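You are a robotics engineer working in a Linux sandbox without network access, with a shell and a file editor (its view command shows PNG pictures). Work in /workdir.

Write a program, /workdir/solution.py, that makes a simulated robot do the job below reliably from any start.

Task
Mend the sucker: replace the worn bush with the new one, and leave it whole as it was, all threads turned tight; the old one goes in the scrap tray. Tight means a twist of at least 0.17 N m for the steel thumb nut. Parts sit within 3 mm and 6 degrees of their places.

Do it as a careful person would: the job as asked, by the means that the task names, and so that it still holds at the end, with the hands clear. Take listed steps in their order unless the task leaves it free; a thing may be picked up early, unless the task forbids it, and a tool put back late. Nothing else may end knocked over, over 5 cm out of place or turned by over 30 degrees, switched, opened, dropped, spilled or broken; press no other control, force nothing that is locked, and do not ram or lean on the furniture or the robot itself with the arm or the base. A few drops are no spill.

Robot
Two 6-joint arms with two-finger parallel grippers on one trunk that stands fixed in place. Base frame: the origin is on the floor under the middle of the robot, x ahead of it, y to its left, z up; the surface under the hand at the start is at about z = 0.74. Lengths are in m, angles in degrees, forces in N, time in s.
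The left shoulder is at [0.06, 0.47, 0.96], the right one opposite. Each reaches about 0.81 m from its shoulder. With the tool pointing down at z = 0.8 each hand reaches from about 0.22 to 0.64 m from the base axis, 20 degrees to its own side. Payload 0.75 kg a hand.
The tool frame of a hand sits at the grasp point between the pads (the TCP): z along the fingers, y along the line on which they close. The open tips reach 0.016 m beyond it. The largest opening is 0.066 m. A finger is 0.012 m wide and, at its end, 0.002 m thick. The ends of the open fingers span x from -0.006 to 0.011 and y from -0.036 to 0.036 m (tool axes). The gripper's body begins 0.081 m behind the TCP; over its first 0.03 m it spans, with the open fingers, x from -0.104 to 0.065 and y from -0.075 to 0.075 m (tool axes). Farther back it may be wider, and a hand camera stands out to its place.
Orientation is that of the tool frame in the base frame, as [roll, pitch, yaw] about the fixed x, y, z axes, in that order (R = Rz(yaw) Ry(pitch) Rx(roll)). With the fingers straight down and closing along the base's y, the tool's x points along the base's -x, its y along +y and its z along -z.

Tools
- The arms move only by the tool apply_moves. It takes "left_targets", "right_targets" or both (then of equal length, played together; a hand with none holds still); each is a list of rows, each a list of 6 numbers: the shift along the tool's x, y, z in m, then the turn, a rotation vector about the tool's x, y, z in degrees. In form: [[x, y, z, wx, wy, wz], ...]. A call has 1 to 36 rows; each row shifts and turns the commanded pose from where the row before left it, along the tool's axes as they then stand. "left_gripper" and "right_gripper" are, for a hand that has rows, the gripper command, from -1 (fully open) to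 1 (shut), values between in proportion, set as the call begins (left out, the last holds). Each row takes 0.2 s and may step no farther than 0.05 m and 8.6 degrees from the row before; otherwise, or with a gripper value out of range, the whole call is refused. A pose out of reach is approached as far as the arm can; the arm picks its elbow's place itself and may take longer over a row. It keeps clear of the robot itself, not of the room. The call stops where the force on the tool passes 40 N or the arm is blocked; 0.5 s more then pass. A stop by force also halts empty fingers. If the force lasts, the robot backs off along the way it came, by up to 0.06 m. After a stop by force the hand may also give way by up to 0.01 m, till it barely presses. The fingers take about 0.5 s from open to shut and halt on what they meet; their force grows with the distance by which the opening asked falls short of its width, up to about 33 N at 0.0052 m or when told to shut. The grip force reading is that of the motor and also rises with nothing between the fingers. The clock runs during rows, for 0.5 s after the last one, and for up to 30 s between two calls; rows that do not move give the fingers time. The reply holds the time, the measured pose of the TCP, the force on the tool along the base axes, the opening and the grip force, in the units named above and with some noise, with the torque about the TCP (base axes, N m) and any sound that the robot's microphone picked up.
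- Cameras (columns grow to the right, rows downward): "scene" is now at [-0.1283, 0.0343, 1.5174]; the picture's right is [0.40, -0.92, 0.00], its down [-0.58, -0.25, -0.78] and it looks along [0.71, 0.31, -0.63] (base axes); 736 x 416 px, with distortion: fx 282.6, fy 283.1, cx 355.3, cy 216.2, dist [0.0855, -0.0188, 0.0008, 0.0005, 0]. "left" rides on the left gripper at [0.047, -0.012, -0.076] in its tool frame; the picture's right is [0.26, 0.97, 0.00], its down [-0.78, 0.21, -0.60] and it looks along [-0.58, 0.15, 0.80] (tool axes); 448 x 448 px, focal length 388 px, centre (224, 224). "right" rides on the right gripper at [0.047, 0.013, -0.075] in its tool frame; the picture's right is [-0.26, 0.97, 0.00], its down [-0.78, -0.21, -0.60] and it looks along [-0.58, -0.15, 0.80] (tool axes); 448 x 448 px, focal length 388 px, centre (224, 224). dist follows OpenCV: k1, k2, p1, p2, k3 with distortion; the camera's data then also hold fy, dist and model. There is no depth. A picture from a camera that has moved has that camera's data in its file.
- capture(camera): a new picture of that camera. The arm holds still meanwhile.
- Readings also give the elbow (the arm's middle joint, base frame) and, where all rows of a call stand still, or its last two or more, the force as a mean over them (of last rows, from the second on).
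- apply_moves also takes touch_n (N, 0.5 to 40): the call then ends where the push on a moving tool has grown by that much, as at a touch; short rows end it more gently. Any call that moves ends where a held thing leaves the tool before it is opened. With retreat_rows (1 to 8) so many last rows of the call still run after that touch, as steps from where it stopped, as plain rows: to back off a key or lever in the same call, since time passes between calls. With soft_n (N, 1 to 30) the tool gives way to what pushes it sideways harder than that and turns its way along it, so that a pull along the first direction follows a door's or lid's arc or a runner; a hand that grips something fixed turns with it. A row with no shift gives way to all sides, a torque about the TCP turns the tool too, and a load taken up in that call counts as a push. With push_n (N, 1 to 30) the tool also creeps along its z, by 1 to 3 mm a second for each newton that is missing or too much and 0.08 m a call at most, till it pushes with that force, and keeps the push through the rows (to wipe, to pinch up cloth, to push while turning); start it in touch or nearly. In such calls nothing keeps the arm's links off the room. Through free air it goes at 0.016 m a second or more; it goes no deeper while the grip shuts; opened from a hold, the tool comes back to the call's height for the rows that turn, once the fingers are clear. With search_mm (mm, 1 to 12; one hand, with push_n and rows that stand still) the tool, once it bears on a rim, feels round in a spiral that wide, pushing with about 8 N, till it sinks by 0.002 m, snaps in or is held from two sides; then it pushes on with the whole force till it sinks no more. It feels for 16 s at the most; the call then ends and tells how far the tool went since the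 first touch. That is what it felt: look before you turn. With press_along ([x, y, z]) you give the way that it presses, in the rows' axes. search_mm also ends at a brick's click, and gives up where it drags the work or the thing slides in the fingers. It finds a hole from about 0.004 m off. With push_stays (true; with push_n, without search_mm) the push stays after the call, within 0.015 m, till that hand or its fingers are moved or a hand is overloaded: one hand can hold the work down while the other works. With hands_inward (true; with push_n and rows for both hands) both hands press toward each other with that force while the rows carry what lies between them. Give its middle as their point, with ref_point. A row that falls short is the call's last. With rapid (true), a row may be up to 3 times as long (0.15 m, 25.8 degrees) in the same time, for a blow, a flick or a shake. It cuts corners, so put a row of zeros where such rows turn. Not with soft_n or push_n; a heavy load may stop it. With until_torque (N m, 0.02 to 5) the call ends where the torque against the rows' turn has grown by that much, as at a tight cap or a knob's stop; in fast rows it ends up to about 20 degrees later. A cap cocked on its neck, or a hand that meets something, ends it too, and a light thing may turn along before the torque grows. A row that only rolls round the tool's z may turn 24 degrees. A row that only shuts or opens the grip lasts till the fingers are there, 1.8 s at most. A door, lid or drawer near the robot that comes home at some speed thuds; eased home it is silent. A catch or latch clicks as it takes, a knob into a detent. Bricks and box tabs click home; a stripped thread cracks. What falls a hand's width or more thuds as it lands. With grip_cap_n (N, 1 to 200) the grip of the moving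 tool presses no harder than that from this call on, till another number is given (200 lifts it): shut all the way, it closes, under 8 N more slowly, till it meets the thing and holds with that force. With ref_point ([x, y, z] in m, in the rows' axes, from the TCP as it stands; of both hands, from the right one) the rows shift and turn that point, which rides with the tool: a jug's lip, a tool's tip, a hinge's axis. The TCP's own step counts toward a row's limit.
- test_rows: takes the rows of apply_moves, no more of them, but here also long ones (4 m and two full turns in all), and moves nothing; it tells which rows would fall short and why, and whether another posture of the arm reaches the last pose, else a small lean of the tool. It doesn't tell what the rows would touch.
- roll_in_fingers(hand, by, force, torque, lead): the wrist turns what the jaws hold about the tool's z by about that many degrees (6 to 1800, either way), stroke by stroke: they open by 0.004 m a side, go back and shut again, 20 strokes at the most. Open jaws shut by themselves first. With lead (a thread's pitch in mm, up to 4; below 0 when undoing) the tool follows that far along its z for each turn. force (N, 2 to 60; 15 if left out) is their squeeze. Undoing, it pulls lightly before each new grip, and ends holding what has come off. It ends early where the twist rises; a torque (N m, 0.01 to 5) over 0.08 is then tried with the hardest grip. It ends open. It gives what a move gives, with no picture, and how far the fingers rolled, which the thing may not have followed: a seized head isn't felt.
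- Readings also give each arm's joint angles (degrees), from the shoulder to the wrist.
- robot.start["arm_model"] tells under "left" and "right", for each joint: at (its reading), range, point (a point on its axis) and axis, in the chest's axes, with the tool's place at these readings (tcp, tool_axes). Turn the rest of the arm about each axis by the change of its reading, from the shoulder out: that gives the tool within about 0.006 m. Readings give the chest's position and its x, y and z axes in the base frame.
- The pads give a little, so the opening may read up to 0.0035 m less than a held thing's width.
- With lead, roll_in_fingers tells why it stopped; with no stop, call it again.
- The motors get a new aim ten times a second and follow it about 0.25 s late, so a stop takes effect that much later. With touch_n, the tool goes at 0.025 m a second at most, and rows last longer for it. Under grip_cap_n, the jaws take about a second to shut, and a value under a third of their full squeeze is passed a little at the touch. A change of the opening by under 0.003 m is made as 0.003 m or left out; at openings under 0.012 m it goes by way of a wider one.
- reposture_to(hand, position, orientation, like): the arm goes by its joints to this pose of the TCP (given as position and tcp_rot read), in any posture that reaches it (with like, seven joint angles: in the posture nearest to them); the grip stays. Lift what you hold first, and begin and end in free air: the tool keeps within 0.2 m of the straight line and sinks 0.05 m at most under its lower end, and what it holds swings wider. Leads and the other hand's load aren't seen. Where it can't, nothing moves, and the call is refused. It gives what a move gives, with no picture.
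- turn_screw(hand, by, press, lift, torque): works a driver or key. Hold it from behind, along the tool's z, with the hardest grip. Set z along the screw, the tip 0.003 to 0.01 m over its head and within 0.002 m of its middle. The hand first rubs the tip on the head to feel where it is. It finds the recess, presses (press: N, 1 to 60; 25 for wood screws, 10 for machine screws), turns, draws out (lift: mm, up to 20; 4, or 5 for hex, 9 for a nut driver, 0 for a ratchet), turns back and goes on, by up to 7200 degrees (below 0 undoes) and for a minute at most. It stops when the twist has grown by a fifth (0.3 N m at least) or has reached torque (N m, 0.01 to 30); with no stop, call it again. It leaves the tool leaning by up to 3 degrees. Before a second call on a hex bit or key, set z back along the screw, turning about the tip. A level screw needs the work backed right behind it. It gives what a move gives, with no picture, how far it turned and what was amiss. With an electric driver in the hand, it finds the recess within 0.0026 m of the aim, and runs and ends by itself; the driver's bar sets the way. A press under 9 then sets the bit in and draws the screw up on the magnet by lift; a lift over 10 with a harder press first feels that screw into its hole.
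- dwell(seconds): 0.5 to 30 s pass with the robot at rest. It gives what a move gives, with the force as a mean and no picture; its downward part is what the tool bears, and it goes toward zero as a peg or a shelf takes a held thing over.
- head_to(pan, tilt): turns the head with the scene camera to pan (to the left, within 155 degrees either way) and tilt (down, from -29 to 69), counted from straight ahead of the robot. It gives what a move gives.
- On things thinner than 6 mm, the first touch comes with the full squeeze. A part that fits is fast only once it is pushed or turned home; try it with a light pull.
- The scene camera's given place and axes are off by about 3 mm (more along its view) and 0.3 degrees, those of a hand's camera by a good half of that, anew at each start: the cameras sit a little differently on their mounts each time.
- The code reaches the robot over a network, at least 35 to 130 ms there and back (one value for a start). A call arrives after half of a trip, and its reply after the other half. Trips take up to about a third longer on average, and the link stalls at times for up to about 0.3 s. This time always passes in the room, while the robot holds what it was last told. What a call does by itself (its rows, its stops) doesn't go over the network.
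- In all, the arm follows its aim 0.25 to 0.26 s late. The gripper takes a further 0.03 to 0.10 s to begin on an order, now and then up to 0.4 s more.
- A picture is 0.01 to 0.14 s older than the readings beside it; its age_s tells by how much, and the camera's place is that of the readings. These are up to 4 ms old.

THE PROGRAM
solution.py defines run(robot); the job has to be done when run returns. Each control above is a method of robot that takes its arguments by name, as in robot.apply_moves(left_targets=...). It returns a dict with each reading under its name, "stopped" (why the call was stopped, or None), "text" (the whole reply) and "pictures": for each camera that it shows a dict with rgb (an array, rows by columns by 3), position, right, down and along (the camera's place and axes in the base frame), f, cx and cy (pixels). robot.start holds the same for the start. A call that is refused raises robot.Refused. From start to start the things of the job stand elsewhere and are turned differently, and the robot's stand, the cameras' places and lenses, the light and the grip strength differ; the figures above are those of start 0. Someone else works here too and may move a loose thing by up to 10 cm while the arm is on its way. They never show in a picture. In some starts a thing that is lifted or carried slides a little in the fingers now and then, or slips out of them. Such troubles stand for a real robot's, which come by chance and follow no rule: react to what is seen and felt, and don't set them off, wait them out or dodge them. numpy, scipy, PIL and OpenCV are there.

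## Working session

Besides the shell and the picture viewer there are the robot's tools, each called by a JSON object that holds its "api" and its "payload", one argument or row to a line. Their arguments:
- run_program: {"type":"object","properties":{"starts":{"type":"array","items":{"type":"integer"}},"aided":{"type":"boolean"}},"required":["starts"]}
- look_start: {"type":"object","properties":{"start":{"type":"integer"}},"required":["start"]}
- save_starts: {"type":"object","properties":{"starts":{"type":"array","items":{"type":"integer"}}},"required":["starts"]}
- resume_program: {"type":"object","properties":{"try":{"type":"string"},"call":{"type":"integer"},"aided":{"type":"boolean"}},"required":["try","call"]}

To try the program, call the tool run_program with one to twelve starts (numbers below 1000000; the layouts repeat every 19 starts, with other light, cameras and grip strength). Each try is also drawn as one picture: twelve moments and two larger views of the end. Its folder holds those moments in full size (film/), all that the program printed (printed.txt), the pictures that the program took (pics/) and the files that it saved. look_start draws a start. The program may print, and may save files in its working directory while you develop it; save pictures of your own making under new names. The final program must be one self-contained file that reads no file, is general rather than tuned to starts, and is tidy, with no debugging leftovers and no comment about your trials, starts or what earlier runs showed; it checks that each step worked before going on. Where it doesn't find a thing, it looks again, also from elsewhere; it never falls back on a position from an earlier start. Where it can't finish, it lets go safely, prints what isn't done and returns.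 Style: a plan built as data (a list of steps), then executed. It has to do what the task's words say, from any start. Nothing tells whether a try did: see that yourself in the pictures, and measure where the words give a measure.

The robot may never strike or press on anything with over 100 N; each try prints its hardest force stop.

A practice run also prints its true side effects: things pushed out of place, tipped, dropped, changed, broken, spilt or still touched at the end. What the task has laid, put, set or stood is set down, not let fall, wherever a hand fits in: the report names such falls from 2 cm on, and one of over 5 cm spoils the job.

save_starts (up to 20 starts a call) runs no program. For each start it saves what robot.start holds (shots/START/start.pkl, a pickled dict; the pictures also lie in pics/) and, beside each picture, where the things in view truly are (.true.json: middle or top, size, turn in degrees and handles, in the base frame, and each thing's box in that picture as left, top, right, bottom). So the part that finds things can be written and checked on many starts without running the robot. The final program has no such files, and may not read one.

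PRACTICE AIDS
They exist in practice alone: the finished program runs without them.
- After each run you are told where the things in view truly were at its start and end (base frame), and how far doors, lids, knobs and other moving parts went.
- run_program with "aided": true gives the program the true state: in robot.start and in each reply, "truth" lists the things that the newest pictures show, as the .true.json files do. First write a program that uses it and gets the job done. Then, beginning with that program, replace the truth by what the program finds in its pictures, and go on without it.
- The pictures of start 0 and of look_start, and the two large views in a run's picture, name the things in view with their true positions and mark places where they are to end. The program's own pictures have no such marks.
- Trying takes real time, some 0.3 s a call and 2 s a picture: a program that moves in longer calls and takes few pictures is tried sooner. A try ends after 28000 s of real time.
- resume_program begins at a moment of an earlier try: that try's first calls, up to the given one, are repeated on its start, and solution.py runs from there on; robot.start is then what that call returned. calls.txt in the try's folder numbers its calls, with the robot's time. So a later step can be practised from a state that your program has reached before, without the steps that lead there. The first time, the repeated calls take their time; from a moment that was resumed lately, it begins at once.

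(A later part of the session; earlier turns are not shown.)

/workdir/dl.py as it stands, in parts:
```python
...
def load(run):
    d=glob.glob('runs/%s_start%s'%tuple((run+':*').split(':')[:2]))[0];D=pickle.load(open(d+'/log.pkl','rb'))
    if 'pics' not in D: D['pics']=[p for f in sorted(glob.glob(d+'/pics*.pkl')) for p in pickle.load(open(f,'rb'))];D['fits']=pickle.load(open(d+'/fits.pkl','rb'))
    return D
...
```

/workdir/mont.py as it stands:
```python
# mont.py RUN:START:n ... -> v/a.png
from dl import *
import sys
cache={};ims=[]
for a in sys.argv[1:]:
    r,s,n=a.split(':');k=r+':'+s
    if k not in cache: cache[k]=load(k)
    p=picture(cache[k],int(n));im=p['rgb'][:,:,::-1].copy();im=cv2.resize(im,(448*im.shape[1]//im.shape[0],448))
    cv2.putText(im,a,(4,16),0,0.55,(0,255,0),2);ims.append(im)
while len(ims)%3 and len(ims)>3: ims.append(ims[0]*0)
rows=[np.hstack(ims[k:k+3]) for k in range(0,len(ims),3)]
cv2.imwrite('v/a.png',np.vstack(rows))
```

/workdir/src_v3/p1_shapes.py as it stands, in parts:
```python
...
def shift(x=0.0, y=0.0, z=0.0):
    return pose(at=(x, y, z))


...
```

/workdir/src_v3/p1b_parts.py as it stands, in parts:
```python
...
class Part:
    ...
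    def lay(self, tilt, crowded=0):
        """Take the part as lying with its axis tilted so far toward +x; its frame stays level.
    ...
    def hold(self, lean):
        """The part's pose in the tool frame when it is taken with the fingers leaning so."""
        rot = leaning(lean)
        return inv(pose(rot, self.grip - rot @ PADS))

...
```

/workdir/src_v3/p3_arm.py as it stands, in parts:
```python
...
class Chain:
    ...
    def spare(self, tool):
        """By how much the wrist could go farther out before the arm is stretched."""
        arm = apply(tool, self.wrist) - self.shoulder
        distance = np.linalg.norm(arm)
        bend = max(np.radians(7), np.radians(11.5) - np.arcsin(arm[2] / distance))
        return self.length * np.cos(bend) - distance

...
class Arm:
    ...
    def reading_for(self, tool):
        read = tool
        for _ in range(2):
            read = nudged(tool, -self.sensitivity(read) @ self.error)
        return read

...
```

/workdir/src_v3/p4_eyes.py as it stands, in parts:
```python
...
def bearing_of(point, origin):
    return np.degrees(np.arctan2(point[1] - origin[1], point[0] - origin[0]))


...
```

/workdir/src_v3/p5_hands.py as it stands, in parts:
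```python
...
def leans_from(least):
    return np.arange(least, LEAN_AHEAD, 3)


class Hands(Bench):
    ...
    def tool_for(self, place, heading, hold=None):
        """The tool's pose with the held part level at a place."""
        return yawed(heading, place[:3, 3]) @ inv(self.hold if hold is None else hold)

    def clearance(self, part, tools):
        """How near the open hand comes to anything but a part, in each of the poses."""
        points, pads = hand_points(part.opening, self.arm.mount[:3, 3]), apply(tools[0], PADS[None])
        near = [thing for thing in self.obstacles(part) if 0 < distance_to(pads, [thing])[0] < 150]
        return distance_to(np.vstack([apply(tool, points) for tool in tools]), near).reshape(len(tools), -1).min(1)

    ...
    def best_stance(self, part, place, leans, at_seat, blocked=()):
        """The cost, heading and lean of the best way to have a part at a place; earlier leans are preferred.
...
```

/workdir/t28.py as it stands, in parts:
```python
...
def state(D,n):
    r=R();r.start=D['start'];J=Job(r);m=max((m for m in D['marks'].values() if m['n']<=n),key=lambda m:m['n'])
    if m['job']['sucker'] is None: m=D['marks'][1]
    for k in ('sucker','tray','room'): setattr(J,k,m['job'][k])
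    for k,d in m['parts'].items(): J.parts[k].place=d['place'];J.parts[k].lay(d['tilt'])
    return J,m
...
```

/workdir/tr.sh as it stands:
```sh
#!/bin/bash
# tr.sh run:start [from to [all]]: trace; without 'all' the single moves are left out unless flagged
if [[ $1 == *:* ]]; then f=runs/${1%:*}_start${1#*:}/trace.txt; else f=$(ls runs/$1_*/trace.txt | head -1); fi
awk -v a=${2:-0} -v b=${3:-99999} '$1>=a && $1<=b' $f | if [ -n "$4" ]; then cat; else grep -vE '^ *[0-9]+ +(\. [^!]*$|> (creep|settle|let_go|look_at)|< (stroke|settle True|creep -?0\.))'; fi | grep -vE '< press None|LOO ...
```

```bash
cd /workdir && ./tr.sh 083:264 250 300 | grep "first nut\|RAISED\|####" | cut -c1-150 | head -20; ./tr.sh 083:264 783 816 all | grep -v "look_at\|RAISED" | cut -c1-190 | head -60; python3 mont.py 083:264:786 083:264:788 083:264:797 083:264:799 083:264:802 083:264:804
```

```text
251 > draw_off first nut 1
254 < see_held first nut 0.61/72 moved [0.4 0.2 -0.8] [0.6 -0.6 0] foot [-43.3 3.5 84.8] tilt 1.3 
256 < set_down RAISED Slip the part has left the fingers
256 < park RAISED Slip the part has left the fingers
256 STEP RAISED the part has left the fingers
259 > retrieve first nut
261 < locate first nut False 0.27/115 foot [-45 0 75.6] mid [-45 0] tilt 0.0 
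263 < locate first nut False 0.16/116 foot [-45 0 75.6] mid [-45 0] tilt 0.0 
265 < locate first nut False 0.27/115 foot [-45 0 75.6] mid [-45 0] tilt 0.0 
265 > search first nut
268 < scan first nut True REST 90 0.93/56 foot [40.1 67.8 0.1] mid [40 67.9] tilt 0.9 
268 ##### unscrew first nut
268 ##### unscrew second nut
783 < sight 0.72/737 corr [0.3 -0.7 0.3] [0 0.2 0]
783 < scan first nut False REST -90 0.67/67 foot [-76.2 -18.6 0.1] mid [-76.2 -18.6] tilt 0.1 
785 pads [-114.3 -35.9 151.8] hd -78 lag [0.1 -0.3 -0.2 0 0.3 0] eff -2.8 w 66.0 g 0 F [9 -4 2] Tz -0.01 tw 0.00 
786 < sight 0.66/954 corr [1 -0.2 -0.1] [0.1 0.1 0]
786 < scan first nut True 0.82/74 foot [-13.7 48.5 0.1] mid [-13.7 48.5] tilt 0.2 
787 pads [-13.4 46.7 35.7] hd 1 lag [0.1 -1.3 0.2 0 -0.2 0] eff -9.9 w 39.1 g 0 F [2 -1 5] Tz -0.01 tw -0.01 
788 < scan first nut True REST -180 0.62/44 foot [-13.6 48.8 1.3] mid [-13.6 48.7] tilt 0.4 
790 pads [-14 48 35.6] hd 1 lag [0 -0.6 -0.8 0.1 0.4 -0.2] eff -5.0 w 39.1 g 0 F [2 -2 4] Tz 0.05 tw 0.02 
791 < scan first nut False REST -180 0.27/63 foot [-13.6 48.8 1.3] mid [-13.6 48.7] tilt 0.4 
791 < locate first nut False REST -180 0.06/91 foot [-13.6 48.8 1.3] mid [-13.6 48.7] tilt 0.4 
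791 > search first nut 
791 < scan first nut False REST -180 0.51/41 foot [-13.6 48.8 1.3] mid [-13.6 48.7] tilt 0.4 
792 pads [-35.9 -28.1 144.5] hd -28 lag [-0.2 0.3 0 -0.3 -0.1 -0.1] eff 2.3 w 66.0 g 0 F [15 -7 0] Tz -0.07 tw -0.01 
793 < sight 0.65/727 corr [0.4 -0.2 0.4] [0.1 0.3 0]
793 < scan first nut False REST -180 0.66/74 foot [-13.6 48.8 1.3] mid [-13.6 48.7] tilt 0.4 
794 pads [30 -14.7 151.8] hd 22 lag [-0.2 -0.9 0.4 0 -0.3 -0.1] eff -7.5 w 66.0 g 0 F [6 -4 4] Tz 0.01 tw 0.03 
795 < sight 0.63/864 corr [-0.3 -0.3 0.3] [-0.2 -0.1 -0.1]
795 < scan first nut True 0.65/124 foot [-13.5 49.2 -0] mid [-13.6 49.2] tilt 0.3 
796 pads [-13.4 46.7 33.4] hd -6 lag [0.2 -1.1 0.1 -0.1 -0.1 0.2] eff -8.3 w 39.1 g 0 F [3 -1 4] Tz 0.01 tw 0.01 
797 < scan first nut False 0.74/43 foot [-13.5 49.2 -0] mid [-13.6 49.2] tilt 0.3 
797 < locate first nut True 0.73/43 foot [-13.5 49.1 -0.4] mid [-13.5 49.1] tilt 0.1 
798 pads [-11.3 48.3 22] hd -7 lag [0.4 -1.6 -0.4 -0.1 0.9 -0.4] eff -12.2 w 39.1 g 0 F [-18 10 13] Tz -0.18 tw -0.13 
799 < locate first nut False 0.00/0 foot [-13.5 49.1 -0.4] mid [-13.5 49.1] tilt 0.1 
801 pads [-14.3 48.4 35.7] hd -6 lag [0 -1.2 -0.1 0 0 -0.1] eff -9.4 w 39.1 g 0 F [1 -2 5] Tz -0.03 tw -0.02 
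802 < locate first nut True 0.58/65 foot [-13.7 49.2 -0.6] mid [-13.7 49.2] tilt 0.1 
803 pads [-12.5 49.1 21.4] hd -7 lag [0 -2 0 0.2 0.4 -0.7] eff -15.4 w 39.1 g 0 F [-16 9 14] Tz -0.18 tw -0.12 
804 < locate first nut False 0.60/20 foot [-13.7 49.2 -0.6] mid [-13.7 49.2] tilt 0.1 
806 pads [-13.4 41.9 28.1] hd -4 lag [0 0.1 0 -0.1 0.3 0.1] eff 0.4 w 39.1 g 0 F [-4 1 -2] Tz 0.01 tw 0.01 
806 > recover
808 pads [-13.3 41.3 27.7] hd -4 lag [0 0 0.1 0 0 0] eff 0.0 w 54.1 g 0 F [-5 3 -2] Tz -0.02 tw -0.02 
809 pads [-14.9 42.3 157.2] hd -3 lag [-0.1 0.7 -1.2 0.1 0.7 -0.1] eff 5.7 w 54.1 g 0 F [-11 7 -4] Tz 0.0 tw -0.00 
809 ##### screw_on first nut
809 > carry_to_pin first nut
809 < stance (-89.97,0)
809 > reach_for first nut 0
810 pads [-13.6 48.2 35.5] hd -6 lag [0 -0.9 -0.6 0.1 0.4 0] eff -7.2 w 39.1 g 0 F [3 -3 4] Tz 0.0 tw 0.00 
811 < locate first nut True 0.56/64 foot [-13.5 48.5 -0] mid [-13.5 48.5] tilt 0.2 
812 pads [-14.2 49 17.8] hd -6 lag [-0.1 -1.5 -0.1 0.3 0.2 -0.1] eff -11.9 w 39.1 g 0 F [-7 4 7] Tz -0.06 tw -0.01 
813 < locate first nut False 0.00/0 foot [-13.5 48.5 -0] mid [-13.5 48.5] tilt 0.2 
815 pads [-15.9 39.7 23.1] hd -2 lag [-0.2 -0.1 0.5 0.2 -0.2 0.2] eff -0.5 w 42.1 g 0 F [-11 7 -2] Tz 0.01 tw 0.04 
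815 > recover
```

View /workdir/v/a.png

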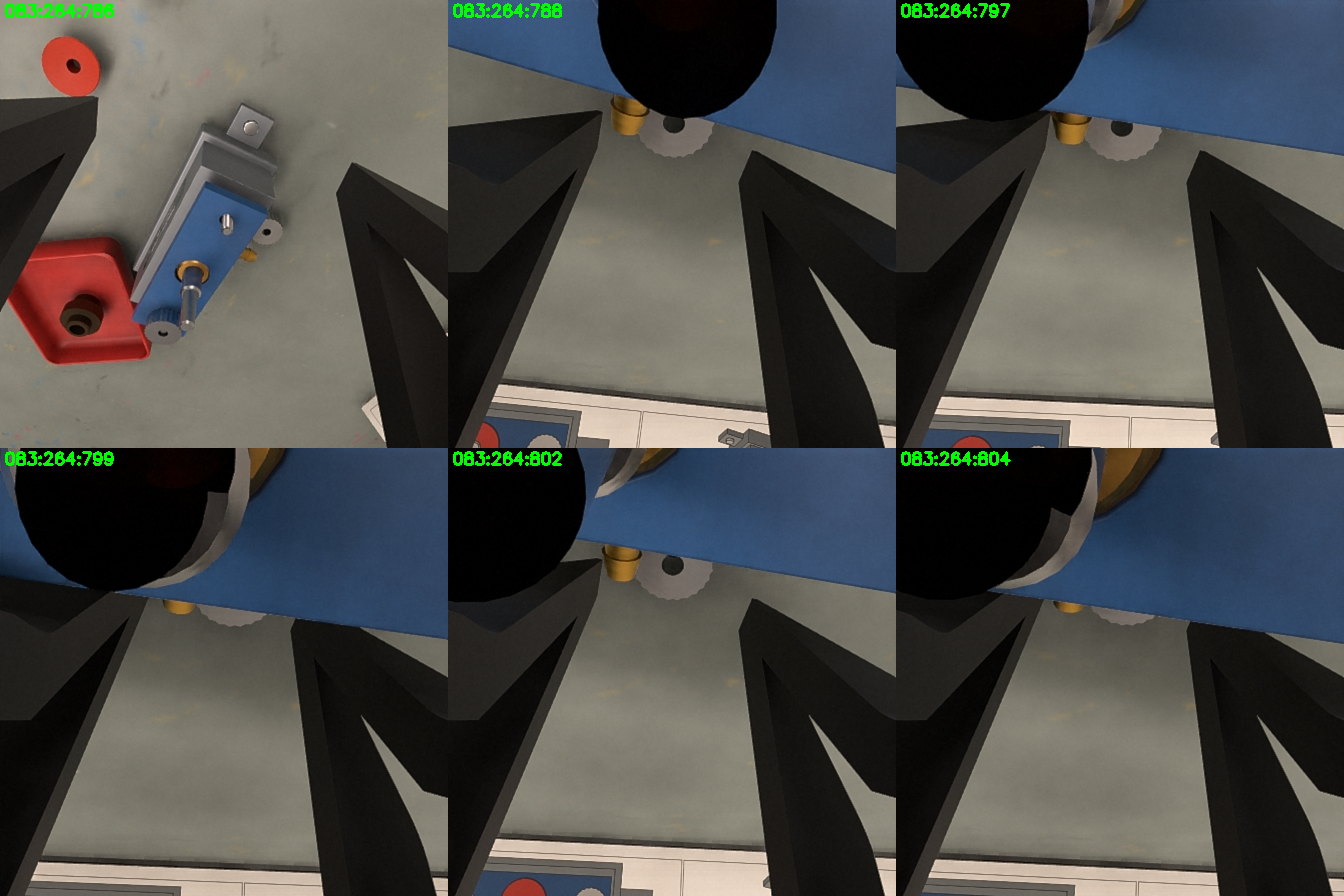

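```bash
cd /workdir && grep -n -B1 -A14 "^def finger_corners" src/p1_shapes.py; grep -n "^PADS\|^TIPS\|PADS, TIPS" src/p1_shapes.py; cat > t50.py <<'X'
from t28 import *
np.set_printoptions(precision=0,suppress=True,linewidth=250)
D=load('083:264');J,m=state(D,800)
for k,v in m['arms']['left'].items(): setattr(J.arm,k,v)
p=J.parts['first nut'];arm=J.arm;p.lay(0);p.place=J.sucker@shift(-13.6,49,0)
rad=bearing_of(p.place[:3,3],arm.chain.shoulder);H=rad+np.arange(-150,151,7.5);print(H[::1].astype(int))
for op in (38.6,30):
  p.opening=op
  for L in (-12,0,6,12,18,24,30,39):
    T=[J.tool_for(p.place,h,p.hold(L)) for h in H]
    print(L,J.clearance(p,T).round().astype(int))
    if op>35 and L in (0,12,24): print('   spare',np.array([arm.chain.spare(arm.reading_for(t)) for t in T]).astype(int))
  print(J.best_stance(p,p.place,leans_from(0),False))
X
python3 t50.py
```

```text
207-
208:def finger_corners(width, side, back=-55.0):
209-    """Corners of one finger in the tool frame: four at its tip, four farther back."""
210-    tip = np.array([[7.6, 0, 16], [7.6, 3.6, 16], [-1.8, 0, 16], [-1.8, 3.6, 16]])
211-    root = np.array([[15.1, 3.5, -20], [15.1, 18.5, -20], [-14.7, 3.5, -20], [-14.7, 18.5, -20]])
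212-    corners = np.vstack([tip, tip + (root - tip) * (16 - back) / 36])
213-    return (corners + [0, width / 2, 0]) * [1, side, 1]
214-
215-
216-def finger_outline(width):
217-    both = [finger_corners(width, side, -20.0) for side in (-1, 1)]
218-    return Outline([(c[i], c[j]) for c in both for i, j in ((1, 5), (2, 6), (0, 2))], 1.0)
219-
220-
221-# ---------------------------------------------------------------- colours
222-
15:PADS, TIPS = np.array([2.0, 0.0, 12.0]), np.array([2.9, 0.0, 16.0])
[-178 -170 -163 -155 -148 -140 -133 -125 -118 -110 -103  -95  -88  -80  -73  -65  -58  -50  -43  -35  -28  -20  -13   -5    1    9   16   24   31   39   46   54   61   69   76   84   91   99  106  114  121]
-12 [ -8 -10 -14 -16 -18 -18 -18 -18 -18 -19 -17 -15 -12 -12 -11 -11  -9  -8  -6  -6  -6  -4  -2   1   3   5   5   3  -1  -4  -7  -8 -10 -11 -12 -12 -14 -16 -18 -19 -18]
0 [  1  -1  -6  -8 -10 -13 -15 -15 -16 -16 -15 -13 -12 -13 -14 -14 -14 -12 -10  -8  -6  -4  -2  -1  -2  -2  -1  -4  -6  -9 -11 -13 -14 -14 -14 -13 -12 -14 -15 -16 -16]
   spare [-3 -3 -3 -3 -4 -4 -4 -4 -4 -5 -5 -5 -5 -6 -6 -6 -6 -6 -6 -6 -7 -7 -7 -6 -6 -6 -6 -6 -6 -6 -5 -5 -5 -5 -4 -4 -4 -4 -3 -3 -3]
6 [  3   3   0  -4  -7  -9 -12 -13 -14 -14 -14 -13 -12 -14 -16 -16 -16 -15 -14 -12  -9  -7  -3  -2  -1  -3  -4  -8 -11 -12 -14 -16 -16 -16 -15 -13 -12 -13 -14 -14 -13]
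12 [  4   7   4  -1  -3  -7  -8 -10 -12 -13 -13 -12 -13 -15 -17 -18 -18 -18 -17 -15 -14 -11  -8  -5  -2  -6 -10 -12 -15 -16 -17 -18 -18 -18 -16 -14 -12 -13 -13 -12 -11]
   spare [-42 -39 -36 -32 -28 -23 -18 -12  -7  -1   3   9  14  19  23  27  30  33  35  36  36  36  35  33  30  27  23  18  14   8   3  -1  -7 -12 -18 -23 -28 -32 -36 -39 -42]
18 [  5   8   8   3  -1  -4  -6  -8 -10 -11 -12 -12 -14 -16 -18 -19 -19 -19 -18 -18 -18 -15 -13 -10  -7 -10 -14 -16 -18 -19 -19 -19 -19 -19 -18 -15 -12 -12 -11 -10  -9]
24 [  5   8  10   7   3  -1  -4  -6  -8 -10 -11 -12 -14 -17 -19 -18 -19 -19 -18 -19 -19 -19 -18 -14 -12 -14 -16 -18 -18 -18 -18 -19 -18 -18 -19 -15 -14 -11 -10  -9  -7]
   spare [-82 -77 -71 -63 -55 -45 -36 -25 -14  -4   7  17  28  38  47  55  62  68  72  74  75  74  72  68  62  55  47  38  28  18   7  -3 -14 -25 -35 -45 -54 -63 -70 -77 -82]
30 [  5   8  10   8   5   2  -1  -5  -6  -8 -10 -12 -16 -17 -19 -21 -21 -21 -21 -20 -18 -19 -19 -19 -17 -18 -19 -18 -19 -21 -21 -21 -21 -20 -19 -17 -14 -11  -9  -8  -6]
39 [  5   7  10   8   5   3   1  -2  -5  -7  -9 -12 -14 -19 -23 -23 -24 -24 -23 -22 -23 -21 -20 -19 -18 -19 -18 -23 -23 -23 -24 -24 -23 -23 -22 -20 -15 -11  -8  -7  -6]
(np.float64(97.68826488575789), np.float64(1.5969401392022), np.int64(6))
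-12 [ -8 -11 -13 -16 -16 -17 -18 -18 -17 -16 -14 -11 -10  -8  -8  -8  -7  -6  -6  -5  -5  -4  -2   1   3   5   5   5   1  -2  -4  -6  -8  -8  -8  -8 -10 -12 -15 -16 -18]
0 [ -2  -1  -5  -7  -9 -10 -12 -13 -13 -12 -11 -10  -9 -10 -10 -10 -10 -10  -8  -6  -5  -5  -5  -3  -2  -2  -1  -2  -5  -7  -9 -10 -10 -10 -10 -10  -9 -10 -12 -13 -13]
6 [ -1   2   1  -3  -5  -7  -8 -10 -11 -11 -10  -9  -9 -11 -12 -12 -12 -12 -12 -10  -8  -5  -6  -4  -2  -3  -3  -7  -8 -11 -12 -12 -12 -12 -11 -10  -9  -9 -10 -11 -10]
12 [  1   4   5   1  -2  -4  -6  -7  -8  -9  -9  -8  -9 -11 -13 -15 -15 -15 -15 -14 -12 -10  -7  -5  -2  -6  -8 -11 -13 -14 -15 -15 -15 -14 -12 -11  -9  -8  -9  -9  -8]
18 [  4   6   9   5   1  -1  -4  -6  -6  -7  -7  -8 -11 -12 -15 -17 -18 -18 -18 -18 -16 -14 -12 -10  -8 -10 -13 -14 -17 -18 -18 -18 -18 -16 -14 -12 -10  -8  -7  -6  -6]
24 [  4   6   8   9   5   1  -1  -4  -6  -6  -7  -9 -11 -14 -17 -19 -19 -18 -18 -19 -19 -18 -17 -14 -12 -14 -18 -18 -18 -19 -18 -18 -18 -18 -15 -13 -11  -8  -6  -6  -6]
30 [  4   6   8  10   7   4   1  -1  -4  -6  -6  -9 -13 -15 -17 -19 -19 -19 -18 -19 -18 -18 -18 -18 -17 -19 -19 -19 -18 -19 -19 -19 -19 -19 -17 -14 -11  -8  -6  -6  -6]
39 [  4   6   8   9   8   6   4   1  -2  -4  -6  -8 -12 -16 -20 -22 -23 -23 -23 -23 -22 -20 -20 -19 -19 -18 -20 -21 -23 -23 -23 -23 -23 -21 -20 -16 -11  -8  -5  -6  -5]
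(np.float64(101.3241056884248), np.float64(1.5969401392022), np.int64(6))
```

```bash
cd /workdir && ls && wc -l src/*.py && cat src/p3_arm.py
```

```text
ba.py
ba2.py
build.sh
cases.txt
cases2.txt
dl.py
e6.py
e7.py
ed.py
final_v1.py
final_v2.py
m2.py
mk.py
mont.py
nuts.py
pics
rf.py
runs
shots
solution.py
src
src_ctx10
src_ctx11
src_ctx12
src_ctx5
src_ctx6
src_ctx7
src_ctx8
src_ctx9
src_v2
src_v3
start0
steps.sh
t1.py
t10.py
t11.py
t12.py
t13.py
t14.py
t15.py
t16.py
t17.py
t18.py
t19.py
t2.py
t20.py
t21.py
t22.py
t23.py
t24.py
t25.py
t26.py
t27.py
t28.py
t29.py
t3.py
t30.py
t31.py
t32.py
t33.py
t34.py
t35.py
t36.py
t37.py
t38.py
t39.py
t4.py
t40.py
t41.py
t42.py
t43.py
t44.py
t45.py
t46.py
t47.py
t48.py
t49.py
t5.py
t50.py
t6.py
t7.py
t8.py
t9.py
tr.sh
v
wr.py
    60 src/base0.py
   205 src/dev.py
    22 src/e1.py
    29 src/e10.py
    20 src/e11.py
    43 src/e2.py
    44 src/e3.py
    12 src/e4.py
    15 src/e5.py
    14 src/e6.py
    14 src/e7.py
    18 src/e8.py
    20 src/e9.py
   251 src/p1_shapes.py
   146 src/p1b_parts.py
   247 src/p2_vision.py
    66 src/p2b_scene.py
   363 src/p3_arm.py
   301 src/p4_eyes.py
   427 src/p5_hands.py
   320 src/p6_job.py
    27 src/p7_run.py
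   136 src/vis0.py
    27 src/x1.py
    84 src/x_job0.py
  2911 total

# ---------------------------------------------------------------- the arm

JOINTS = [0, 1, 3, 4, 5, 6]
FULL_OPENING = 66.0
TRAVEL_HEIGHT = TABLE + 170
SINKING_LAG = np.radians([0, 0.2, 0.1, 0, 0, 0])
FRICTION, BACKLASH = 8.5, 24.0
LARGEST_LAG = np.radians([0.7, 11, 8, 1.3, 1.1, 2.5])
DEAD_ZONE = np.radians([0.04, 0.05, 0.08, 0.15, 0.12, 0.3])
BREAKAWAY = np.radians([0.1, 0.7, 0.4, 0.15, 0.3, 0.2])
STIFFNESS = 1000 * np.array([43, 265, 227, 10.6, 37, 8.5])
FREE_READING = {1: -8.5, -1: 5.0}
GEARING = {1: np.array([1, 2.2, 2.2, 1, 1, 1]), -1: np.ones(6)}
FORCE_LIMIT = 38.0
ASTRAY = 25.0
LOCAL_ERROR = spread_of([1.0] * 3, [0.3] * 3)
MOVE_ERROR = spread_of([0.3] * 3, [0.1] * 3)


class Chain:
    """The arm's kinematics, as its motors read."""

    def __init__(self, start, side):
        model = start["arm_model"][side]
        chest = pose(np.array(start["chest axes"]).T, 1000 * np.array(start["chest position"]))
        self.home = np.radians(model["at"])[JOINTS]
        self.points = apply(chest, 1000 * np.array(model["point"])[JOINTS])
        axes = np.array(model["axis"])[JOINTS] @ chest[:3, :3].T
        self.axes = axes / np.linalg.norm(axes, axis=1)[:, None]
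        self.tool = chest @ pose(Rotation.from_matrix(np.array(model["tool_axes"]).T).as_matrix(),
                                 1000 * np.array(model["tcp"]))
        self.shoulder = self.points[1]
        self.wrist = apply(inv(self.tool), self.points[4])
        self.length = np.linalg.norm(self.points[[1, 4]] - self.points[2], axis=1).sum()

    def forward(self, angles):
        """The tool's pose and its Jacobian."""
        frame, axes, points = np.eye(4), [], []
        for axis, point, turn in zip(self.axes, self.points, angles - self.home):
            axes.append(frame[:3, :3] @ axis)
            points.append(apply(frame, point))
            frame = frame @ twist(np.r_[0, 0, 0, axis * turn], point)
        frame = frame @ self.tool
        return frame, np.vstack([np.cross(axes, frame[:3, 3] - points).T, np.transpose(axes)])

    def inverse(self, target, angles):
        scale = np.r_[1, 1, 1, 300, 300, 300]
        for _ in range(40):
            frame, jacobian = self.forward(angles)
            miss, jacobian = gap(target, frame) * scale, jacobian * scale[:, None]
            if np.abs(miss).max() < 0.005:
                break
            step = np.linalg.solve(jacobian.T @ jacobian + np.eye(6), jacobian.T @ miss)
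            angles = angles + step * min(1, 0.3 / np.abs(step).max())
        return angles

    def spare(self, tool):
        """By how much the wrist could go farther out before the arm is stretched."""
        arm = apply(tool, self.wrist) - self.shoulder
        distance = np.linalg.norm(arm)
        bend = max(np.radians(7), np.radians(11.5) - np.arcsin(arm[2] / distance))
        return self.length * np.cos(bend) - distance

    def wrist_bend(self, tool):
        """By about how many degrees the fingers point below or beside the forearm; at zero the wrist flips over."""
        arm = apply(tool, self.wrist) - self.shoulder
        distance = np.linalg.norm(arm)
        slope = np.arcsin(arm[2] / distance) - np.arccos(min(1, distance / self.length))
        forearm = expm(UP * np.arctan2(arm[1], arm[0])) @ expm([0, -slope, 0])
        _, beside, above = tool[:3, 2] @ forearm
        return np.degrees(max(-above, 0.6 * abs(beside) - 0.8 * above))

    def within_reach(self, tool):
        """The pose itself, or the pose drawn in toward the shoulder till the arm reaches it."""
        inward = (self.shoulder - apply(tool, self.wrist)) * [1, 1, 0]
        for _ in range(4):
            tool = shift(*inward / np.linalg.norm(inward) * max(0, -self.spare(tool))) @ tool
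        return tool


class Arm:
    """One arm. Poses given to it and told by it are true ones, as far as its camera has shown.

    The error of its readings is kept in a Kalman filter: an offset of each joint, a misplacement
    of the world about `anchor`, and a rest that holds only near the last picture.
    """

    def __init__(self, robot, side):
        self.robot, self.side = robot, side
        self.chain = Chain(robot.start, side)
        self.sounds = ""
        self.take(robot.start)
        self.command, self.rows = self.read, 0
        self.opening, self.holding = FULL_OPENING, False
        self.anchor, self.last_seen = np.zeros(3), self.read
        self.error = np.zeros(18)
        self.spread = np.diag(np.r_[np.full(6, np.radians(2)), 6, 6, 3, np.radians([0.3, 0.3, 3]),
                                    np.sqrt(np.diag(LOCAL_ERROR))] ** 2)
        self.mount = inv(self.read) @ camera_pose(robot.start["pictures"][side])

    def take(self, reply):
        self.reply = reply
        self.sounds += str(reply.get("heard") or "")
        turn = Rotation.from_euler("xyz", reply[self.side + "_tcp_rot"], degrees=True)
        self.read = pose(turn.as_matrix(), 1000 * np.array(reply[self.side + "_position"]))
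        self.angles = self.chain.inverse(self.read, np.radians(reply[self.side + "_joint angles"])[JOINTS])
        self.width = 1000 * reply[self.side + "_gripper_width"]

    # -- readings and truth

    def nearness(self, read):
        step = gap(read, self.last_seen)
        return np.exp(-(np.linalg.norm(step[:3]) + 150 * np.linalg.norm(step[3:])) / 200)

    def sensitivity(self, read):
        """How the filter's state moves the tool at a read pose."""
        jacobian = self.chain.forward(self.chain.inverse(self.chain.within_reach(read), self.angles))[1]
        world = np.eye(6)
        world[:3, 3:] = -cross_matrix(read[:3, 3] - self.anchor)
        return np.hstack([jacobian, world, self.nearness(read) * np.eye(6)])

    @property
    def tool(self):
        return nudged(self.read, self.sensitivity(self.read) @ self.error)

    def reading_for(self, tool):
        read = tool
        for _ in range(2):
            read = nudged(tool, -self.sensitivity(read) @ self.error)
        return read

    def doubt(self):
        """Move the filter on to the present pose; gives the covariance of the tool's pose."""
        keep = np.r_[np.ones(12), np.full(6, self.nearness(self.read))]
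        self.error, self.spread = self.error * keep, self.spread * np.outer(keep, keep)
        self.spread[12:, 12:] += (1 - keep[-1] ** 2) * LOCAL_ERROR + MOVE_ERROR
        self.last_seen = self.read
        h = self.sensitivity(self.read)
        return h @ self.spread @ h.T

    def learn(self, tool, information):
        """Take in a tool pose that was fitted with the filter's own prediction as its prior."""
        h = self.sensitivity(self.read)
        prior = h @ self.spread @ h.T
        gain = self.spread @ h.T @ np.linalg.inv(prior)
        self.error = self.error + gain @ (gap(tool, self.read) - h @ self.error)
        self.spread = self.spread - gain @ (prior - np.linalg.inv(np.linalg.inv(prior) + information)) @ gain.T

    def shed_world_error(self):
        """Drop the level misplacement of the world; gives the motion that makes up for it."""
        level = self.error[6:12] * [1, 1, 0, 0, 0, 1]
        self.error[6:12] -= level
        return twist(-level, self.anchor)

    def look(self):
        view = View(self.robot.capture(camera=self.side)["pictures"][self.side])
        view.hide_fingers(inv(self.mount), self.width)
        view.camera = self.tool @ self.mount
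        return view

    def find_mount(self):
        """Correct the camera's place on the hand by where it sees the open fingers."""
        view = View(self.robot.capture(camera=self.side)["pictures"][self.side])
        found = view.fit([([finger_outline(self.width)], np.eye(4))], inv(self.mount),
                         spread_of([2, 2, 2], [0.05] * 3), (0, 0, 10), reach=24, swing=True)
        if found.score > 0.6:
            self.mount = inv(found.frame)
        return found.score > 0.6

    # -- moving

    def send(self, commands, opening=None, **options):
        """Play command poses, one a row; an early stop leaves the command where the hand is."""
        while commands:
            rows = []
            for command in commands[:36]:
                step = inv(self.command) @ command
                rows.append([*(step[:3, 3] / 1000).tolist(), *np.degrees(logm(step[:3, :3])).tolist()])
                self.command, self.rows = command, self.rows + 1
            if opening is not None:
                self.opening = float(np.clip(opening, 0, FULL_OPENING))
                options[self.side + "_gripper"] = 1 - 2 * self.opening / FULL_OPENING
            self.take(self.robot.apply_moves(**{self.side + "_targets": rows}, **options))
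            stopped = self.reply["stopped"]
            if stopped or "push_n" in options or "out of reach" in self.reply["text"]:
                self.relax()
            if self.holding and (self.width < 1 or "left the tool" in str(stopped)):
                self.holding = False
                raise Slip("the part has left the fingers")
            if stopped:
                return False
            commands = commands[36:] and self.straight(self.command, commands[36], 30) + commands[37:]
        return True

    def relax(self):
        """Take the strain out of all joints. This also makes the command a known one again."""
        self.command, self.rows = self.chain.within_reach(self.chain.forward(self.angles - self.sag)[0]), 0
        turn = Rotation.from_matrix(self.command[:3, :3]).as_euler("xyz", degrees=True)
        try:
            self.take(self.robot.reposture_to(hand=self.side, position=(self.command[:3, 3] / 1000).tolist(),
                                              orientation=turn.tolist(), like=self.reply[self.side + "_joint angles"]))
        except self.robot.Refused:
            self.command = self.read

    def refresh(self):
        """Keep the small errors of many rows from adding up in the command."""
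        if self.rows > 50:
            self.relax()

    def press(self, force, rows=6, **options):
        """Let the arm press straight down by itself."""
        self.send([self.command] * rows, push_n=force, press_along=(-UP @ self.tool[:3, :3]).tolist(), **options)

    def straight(self, start, end, stride):
        step = gap(end, start)
        n = int(np.ceil(max(np.linalg.norm(step[:3]) / stride, np.degrees(np.linalg.norm(step[3:])) / 7, 0.1)))
        return [self.chain.within_reach(nudged(start, step * (k + 1) / n)) for k in range(n)]

    def command_for(self, tool):
        read = self.chain.within_reach(self.reading_for(tool))
        return self.chain.forward(self.chain.inverse(read, self.angles) - SINKING_LAG)[0]

    def move_by(self, x=0.0, y=0.0, z=0.0, stride=10, **options):
        return self.send(self.straight(self.command, shift(x, y, z) @ self.command, stride), **options)

    def travel(self, tool, height=TRAVEL_HEIGHT, **options):
        """Go up, across above everything, and down to a pose, so that friction always holds the arm back alike."""
        self.refresh()
        end = self.command_for(tool)
        lift = height - (self.tool[2, 3] - self.read[2, 3])
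        tops = [shift(z=max(least, lift - c[2, 3])) @ c for c, least in ((self.command, 0), (end, BACKLASH))]
        rows = self.straight(self.command, tops[0], 20)
        tops = [self.chain.within_reach(top) for top in tops]
        a, b = (self.chain.inverse(top, self.angles) for top in tops)
        b[3:] = wrap(b[3:] if b[4] > 0 else b[3:] * [1, -1, 1] + [np.pi, 0, np.pi], 2 * np.pi)
        step = gap(tops[1], tops[0])
        n = 1 + int(max(np.linalg.norm(step[:3]) / 25, np.degrees(np.abs(b - a).max()) / 4,
                        np.degrees(np.linalg.norm(step[3:])) / 5))
        for k in range(1, n + 1):
            row = self.chain.forward(a + (b - a) * k / n)[0]
            rows.append(self.chain.within_reach(shift(z=max(0, lift - row[2, 3])) @ row))
        rows += self.straight(shift(z=tops[1][2, 3] - end[2, 3]) @ end, end, 15)
        if not self.send(rows, **options):
            raise Trouble(f"the {self.side} hand was stopped on its way")

    def grip(self, opening, rows=3, **options):
        self.send([self.command] * rows, opening, **options)

    def miss(self, tool, point):
        """How far a point that rides with the tool is from where the pose would put it."""
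        return apply(tool, point) - apply(self.tool, point)

    def bearing(self, point=PADS):
        """The joint offsets with which the hand pulls a point straight up with one newton."""
        frame, jacobian = self.chain.forward(self.angles)
        return jacobian.T @ np.r_[UP, np.cross(frame[:3, :3] @ point, UP)] / STIFFNESS

    @property
    def sag(self):
        """How far the joints hang behind their aims when their friction bears nothing."""
        reach = np.linalg.norm(self.read[:2, 3] - self.chain.shoulder[:2])
        return np.radians([0, 0.0024 * reach, 0.4, 0, 0, 0])

    def aims(self):
        return self.chain.inverse(self.command, self.angles)

    def effort(self):
        """The upward pull, in newtons, that the shoulder spends on its friction and on the work."""
        return (self.aims() + self.sag - self.angles)[1] / self.bearing()[1]

    def twisting(self):
        """The clockwise twist, in N m, that the wrist spends on its friction and on the work."""
        by_lag = np.radians(yaw_of(inv(self.read) @ self.command)) * STIFFNESS[5] / 1000
        return (by_lag - self.read[:3, 2] @ self.reply[self.side + "_torque"]) / 2

    def angles_for(self, tool):
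        return self.chain.inverse(self.chain.within_reach(self.reading_for(tool)), self.angles)

    def drive(self, aims, rows=1, wait=0, **options):
        """Take the command to these joint angles, after so many rows of standing still."""
        start = self.aims()
        rows = max(rows, int(np.ceil(np.max(np.degrees(np.abs(aims - start)) / [2, 2, 3, 4, 4, 8]))))
        path = [self.chain.forward(start + (aims - start) * (k + 1) / rows)[0] for k in range(rows)]
        return self.send([self.command] * wait + path, **options)

    def roll(self, degrees, rise=0.0, wait=0, **options):
        """Roll the hand; positive is clockwise as seen from above."""
        n = int(np.ceil(abs(degrees) / 23))
        rows = [shift(z=rise * k / n) @ self.command @ yawed(degrees * k / n) for k in range(1, n + 1)]
        return self.send([self.command] * wait + rows, **options)

    def roll_to(self, tool, opening):
        """Set the fingers, then roll to a pose near by, with no strain in the joints."""
        self.refresh()
        end = self.chain.forward(self.angles_for(tool) - self.sag)[0]
        degrees = yaw_of(inv(self.command) @ end)
        n = int(np.ceil(abs(degrees) / 23))
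        rolls = [end @ yawed(degrees * (k / n - 1)) for k in range(1, n + 1)]
        return self.send([self.command] + self.straight(self.command, end @ yawed(-degrees), 5) + rolls, opening)

    def held_back(self, aims):
        """Aims with the weak joints kept near where they are, so that nothing is forced sideways."""
        return np.clip(aims, self.angles - self.sag - LARGEST_LAG, self.angles - self.sag + LARGEST_LAG)

    def settle(self, tool, point=PADS, level=1.8, tries=5):
        """Work a point of the hand onto the upright through its place in a pose.

        The fine work is left to the two wrist joints, each pushed on a little till it slips.
        """
        for _ in range(tries):
            miss = self.miss(tool, point)
            if not level < np.hypot(*miss[:2]) < ASTRAY:
                break
            aims = self.aims()
            if np.hypot(*miss[:2]) > 5:
                need = self.angles_for(shift(z=-miss[2]) @ tool) - self.angles
                way = np.sign(need) * (np.abs(need) > 2 * DEAD_ZONE)
                aims += 0.7 * need + way * np.maximum(0, BREAKAWAY - way * (aims + self.sag - self.angles))
            else:
                jacobian = self.chain.forward(self.angles)[1][:2, 3:5]
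                need = np.linalg.solve(jacobian, miss[:2])
                wanted = np.abs(need) * np.linalg.norm(jacobian, axis=0) > 0.65 * level
                aims[3:5] += wanted * np.sign(need) * np.maximum(0.7 * np.abs(need), np.radians(0.12))
            self.drive(self.held_back(aims))

    def creep(self, tool, point=PADS, force=5.0, stride=3.0, wiggle=0.0, near=0.6):
        """Work straight up or down to a pose with at most this force beyond the arm's friction.

        Gives the distance that is left. A wiggle of the wrist keeps a sliding part from jamming.
        """
        self.refresh()
        way = 1 if self.miss(tool, point)[2] > 0 else -1
        aims = self.aims() + way * max(0, FRICTION - 3.5 - way * self.effort()) * self.bearing(point)
        progress, turned, idle = stride, 0.0, 0
        for _ in range(int(2 * abs(self.miss(tool, point)[2]) / stride + force) + 20):
            left = way * self.miss(tool, point)[2]
            if np.hypot(*self.miss(tool, point)[:2]) > ASTRAY:
                raise Trouble(f"the {self.side} hand has been forced off its way")
            if left <= near or idle >= 2:
                break
            here = shift(z=-way * left) @ tool
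            step = min(stride, 0.5 + 0.7 * left)
            rest = self.angles_for(here)
            ahead = self.angles_for(shift(z=way * step) @ here) - rest
            share = np.clip(progress / step, 0, 1)
            reading = self.reply[self.side + "_ft_force"]
            load = min(way * (FREE_READING[way] - reading[2]), (way * self.effort() - FRICTION - 1.5) / GEARING[way][1])
            room = min(force - load, FORCE_LIMIT - np.linalg.norm(reading))
            astray = rest - self.angles
            astray[5] += turned
            aims += 0.6 * (share if load > 2 else 1) * astray * (np.abs(astray) > DEAD_ZONE)
            push = way * GEARING[way] * min(1.1 * step * (1 - share), room)
            aims = self.held_back(aims) + ahead * share + push * self.bearing(point)
            swing = -np.radians(wiggle) * (np.sign(turned) or 1) - turned
            aims[5], turned = aims[5] + swing, turned + swing
            if not self.drive(aims, 1 + int(step / 3.1)):
                break
            progress = left - way * self.miss(tool, point)[2]
            idle = idle + 1 if room < 1 and progress < 0.3 else 0
        if turned:
            self.roll(np.degrees(turned))
        return way * self.miss(tool, point)[2]
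```

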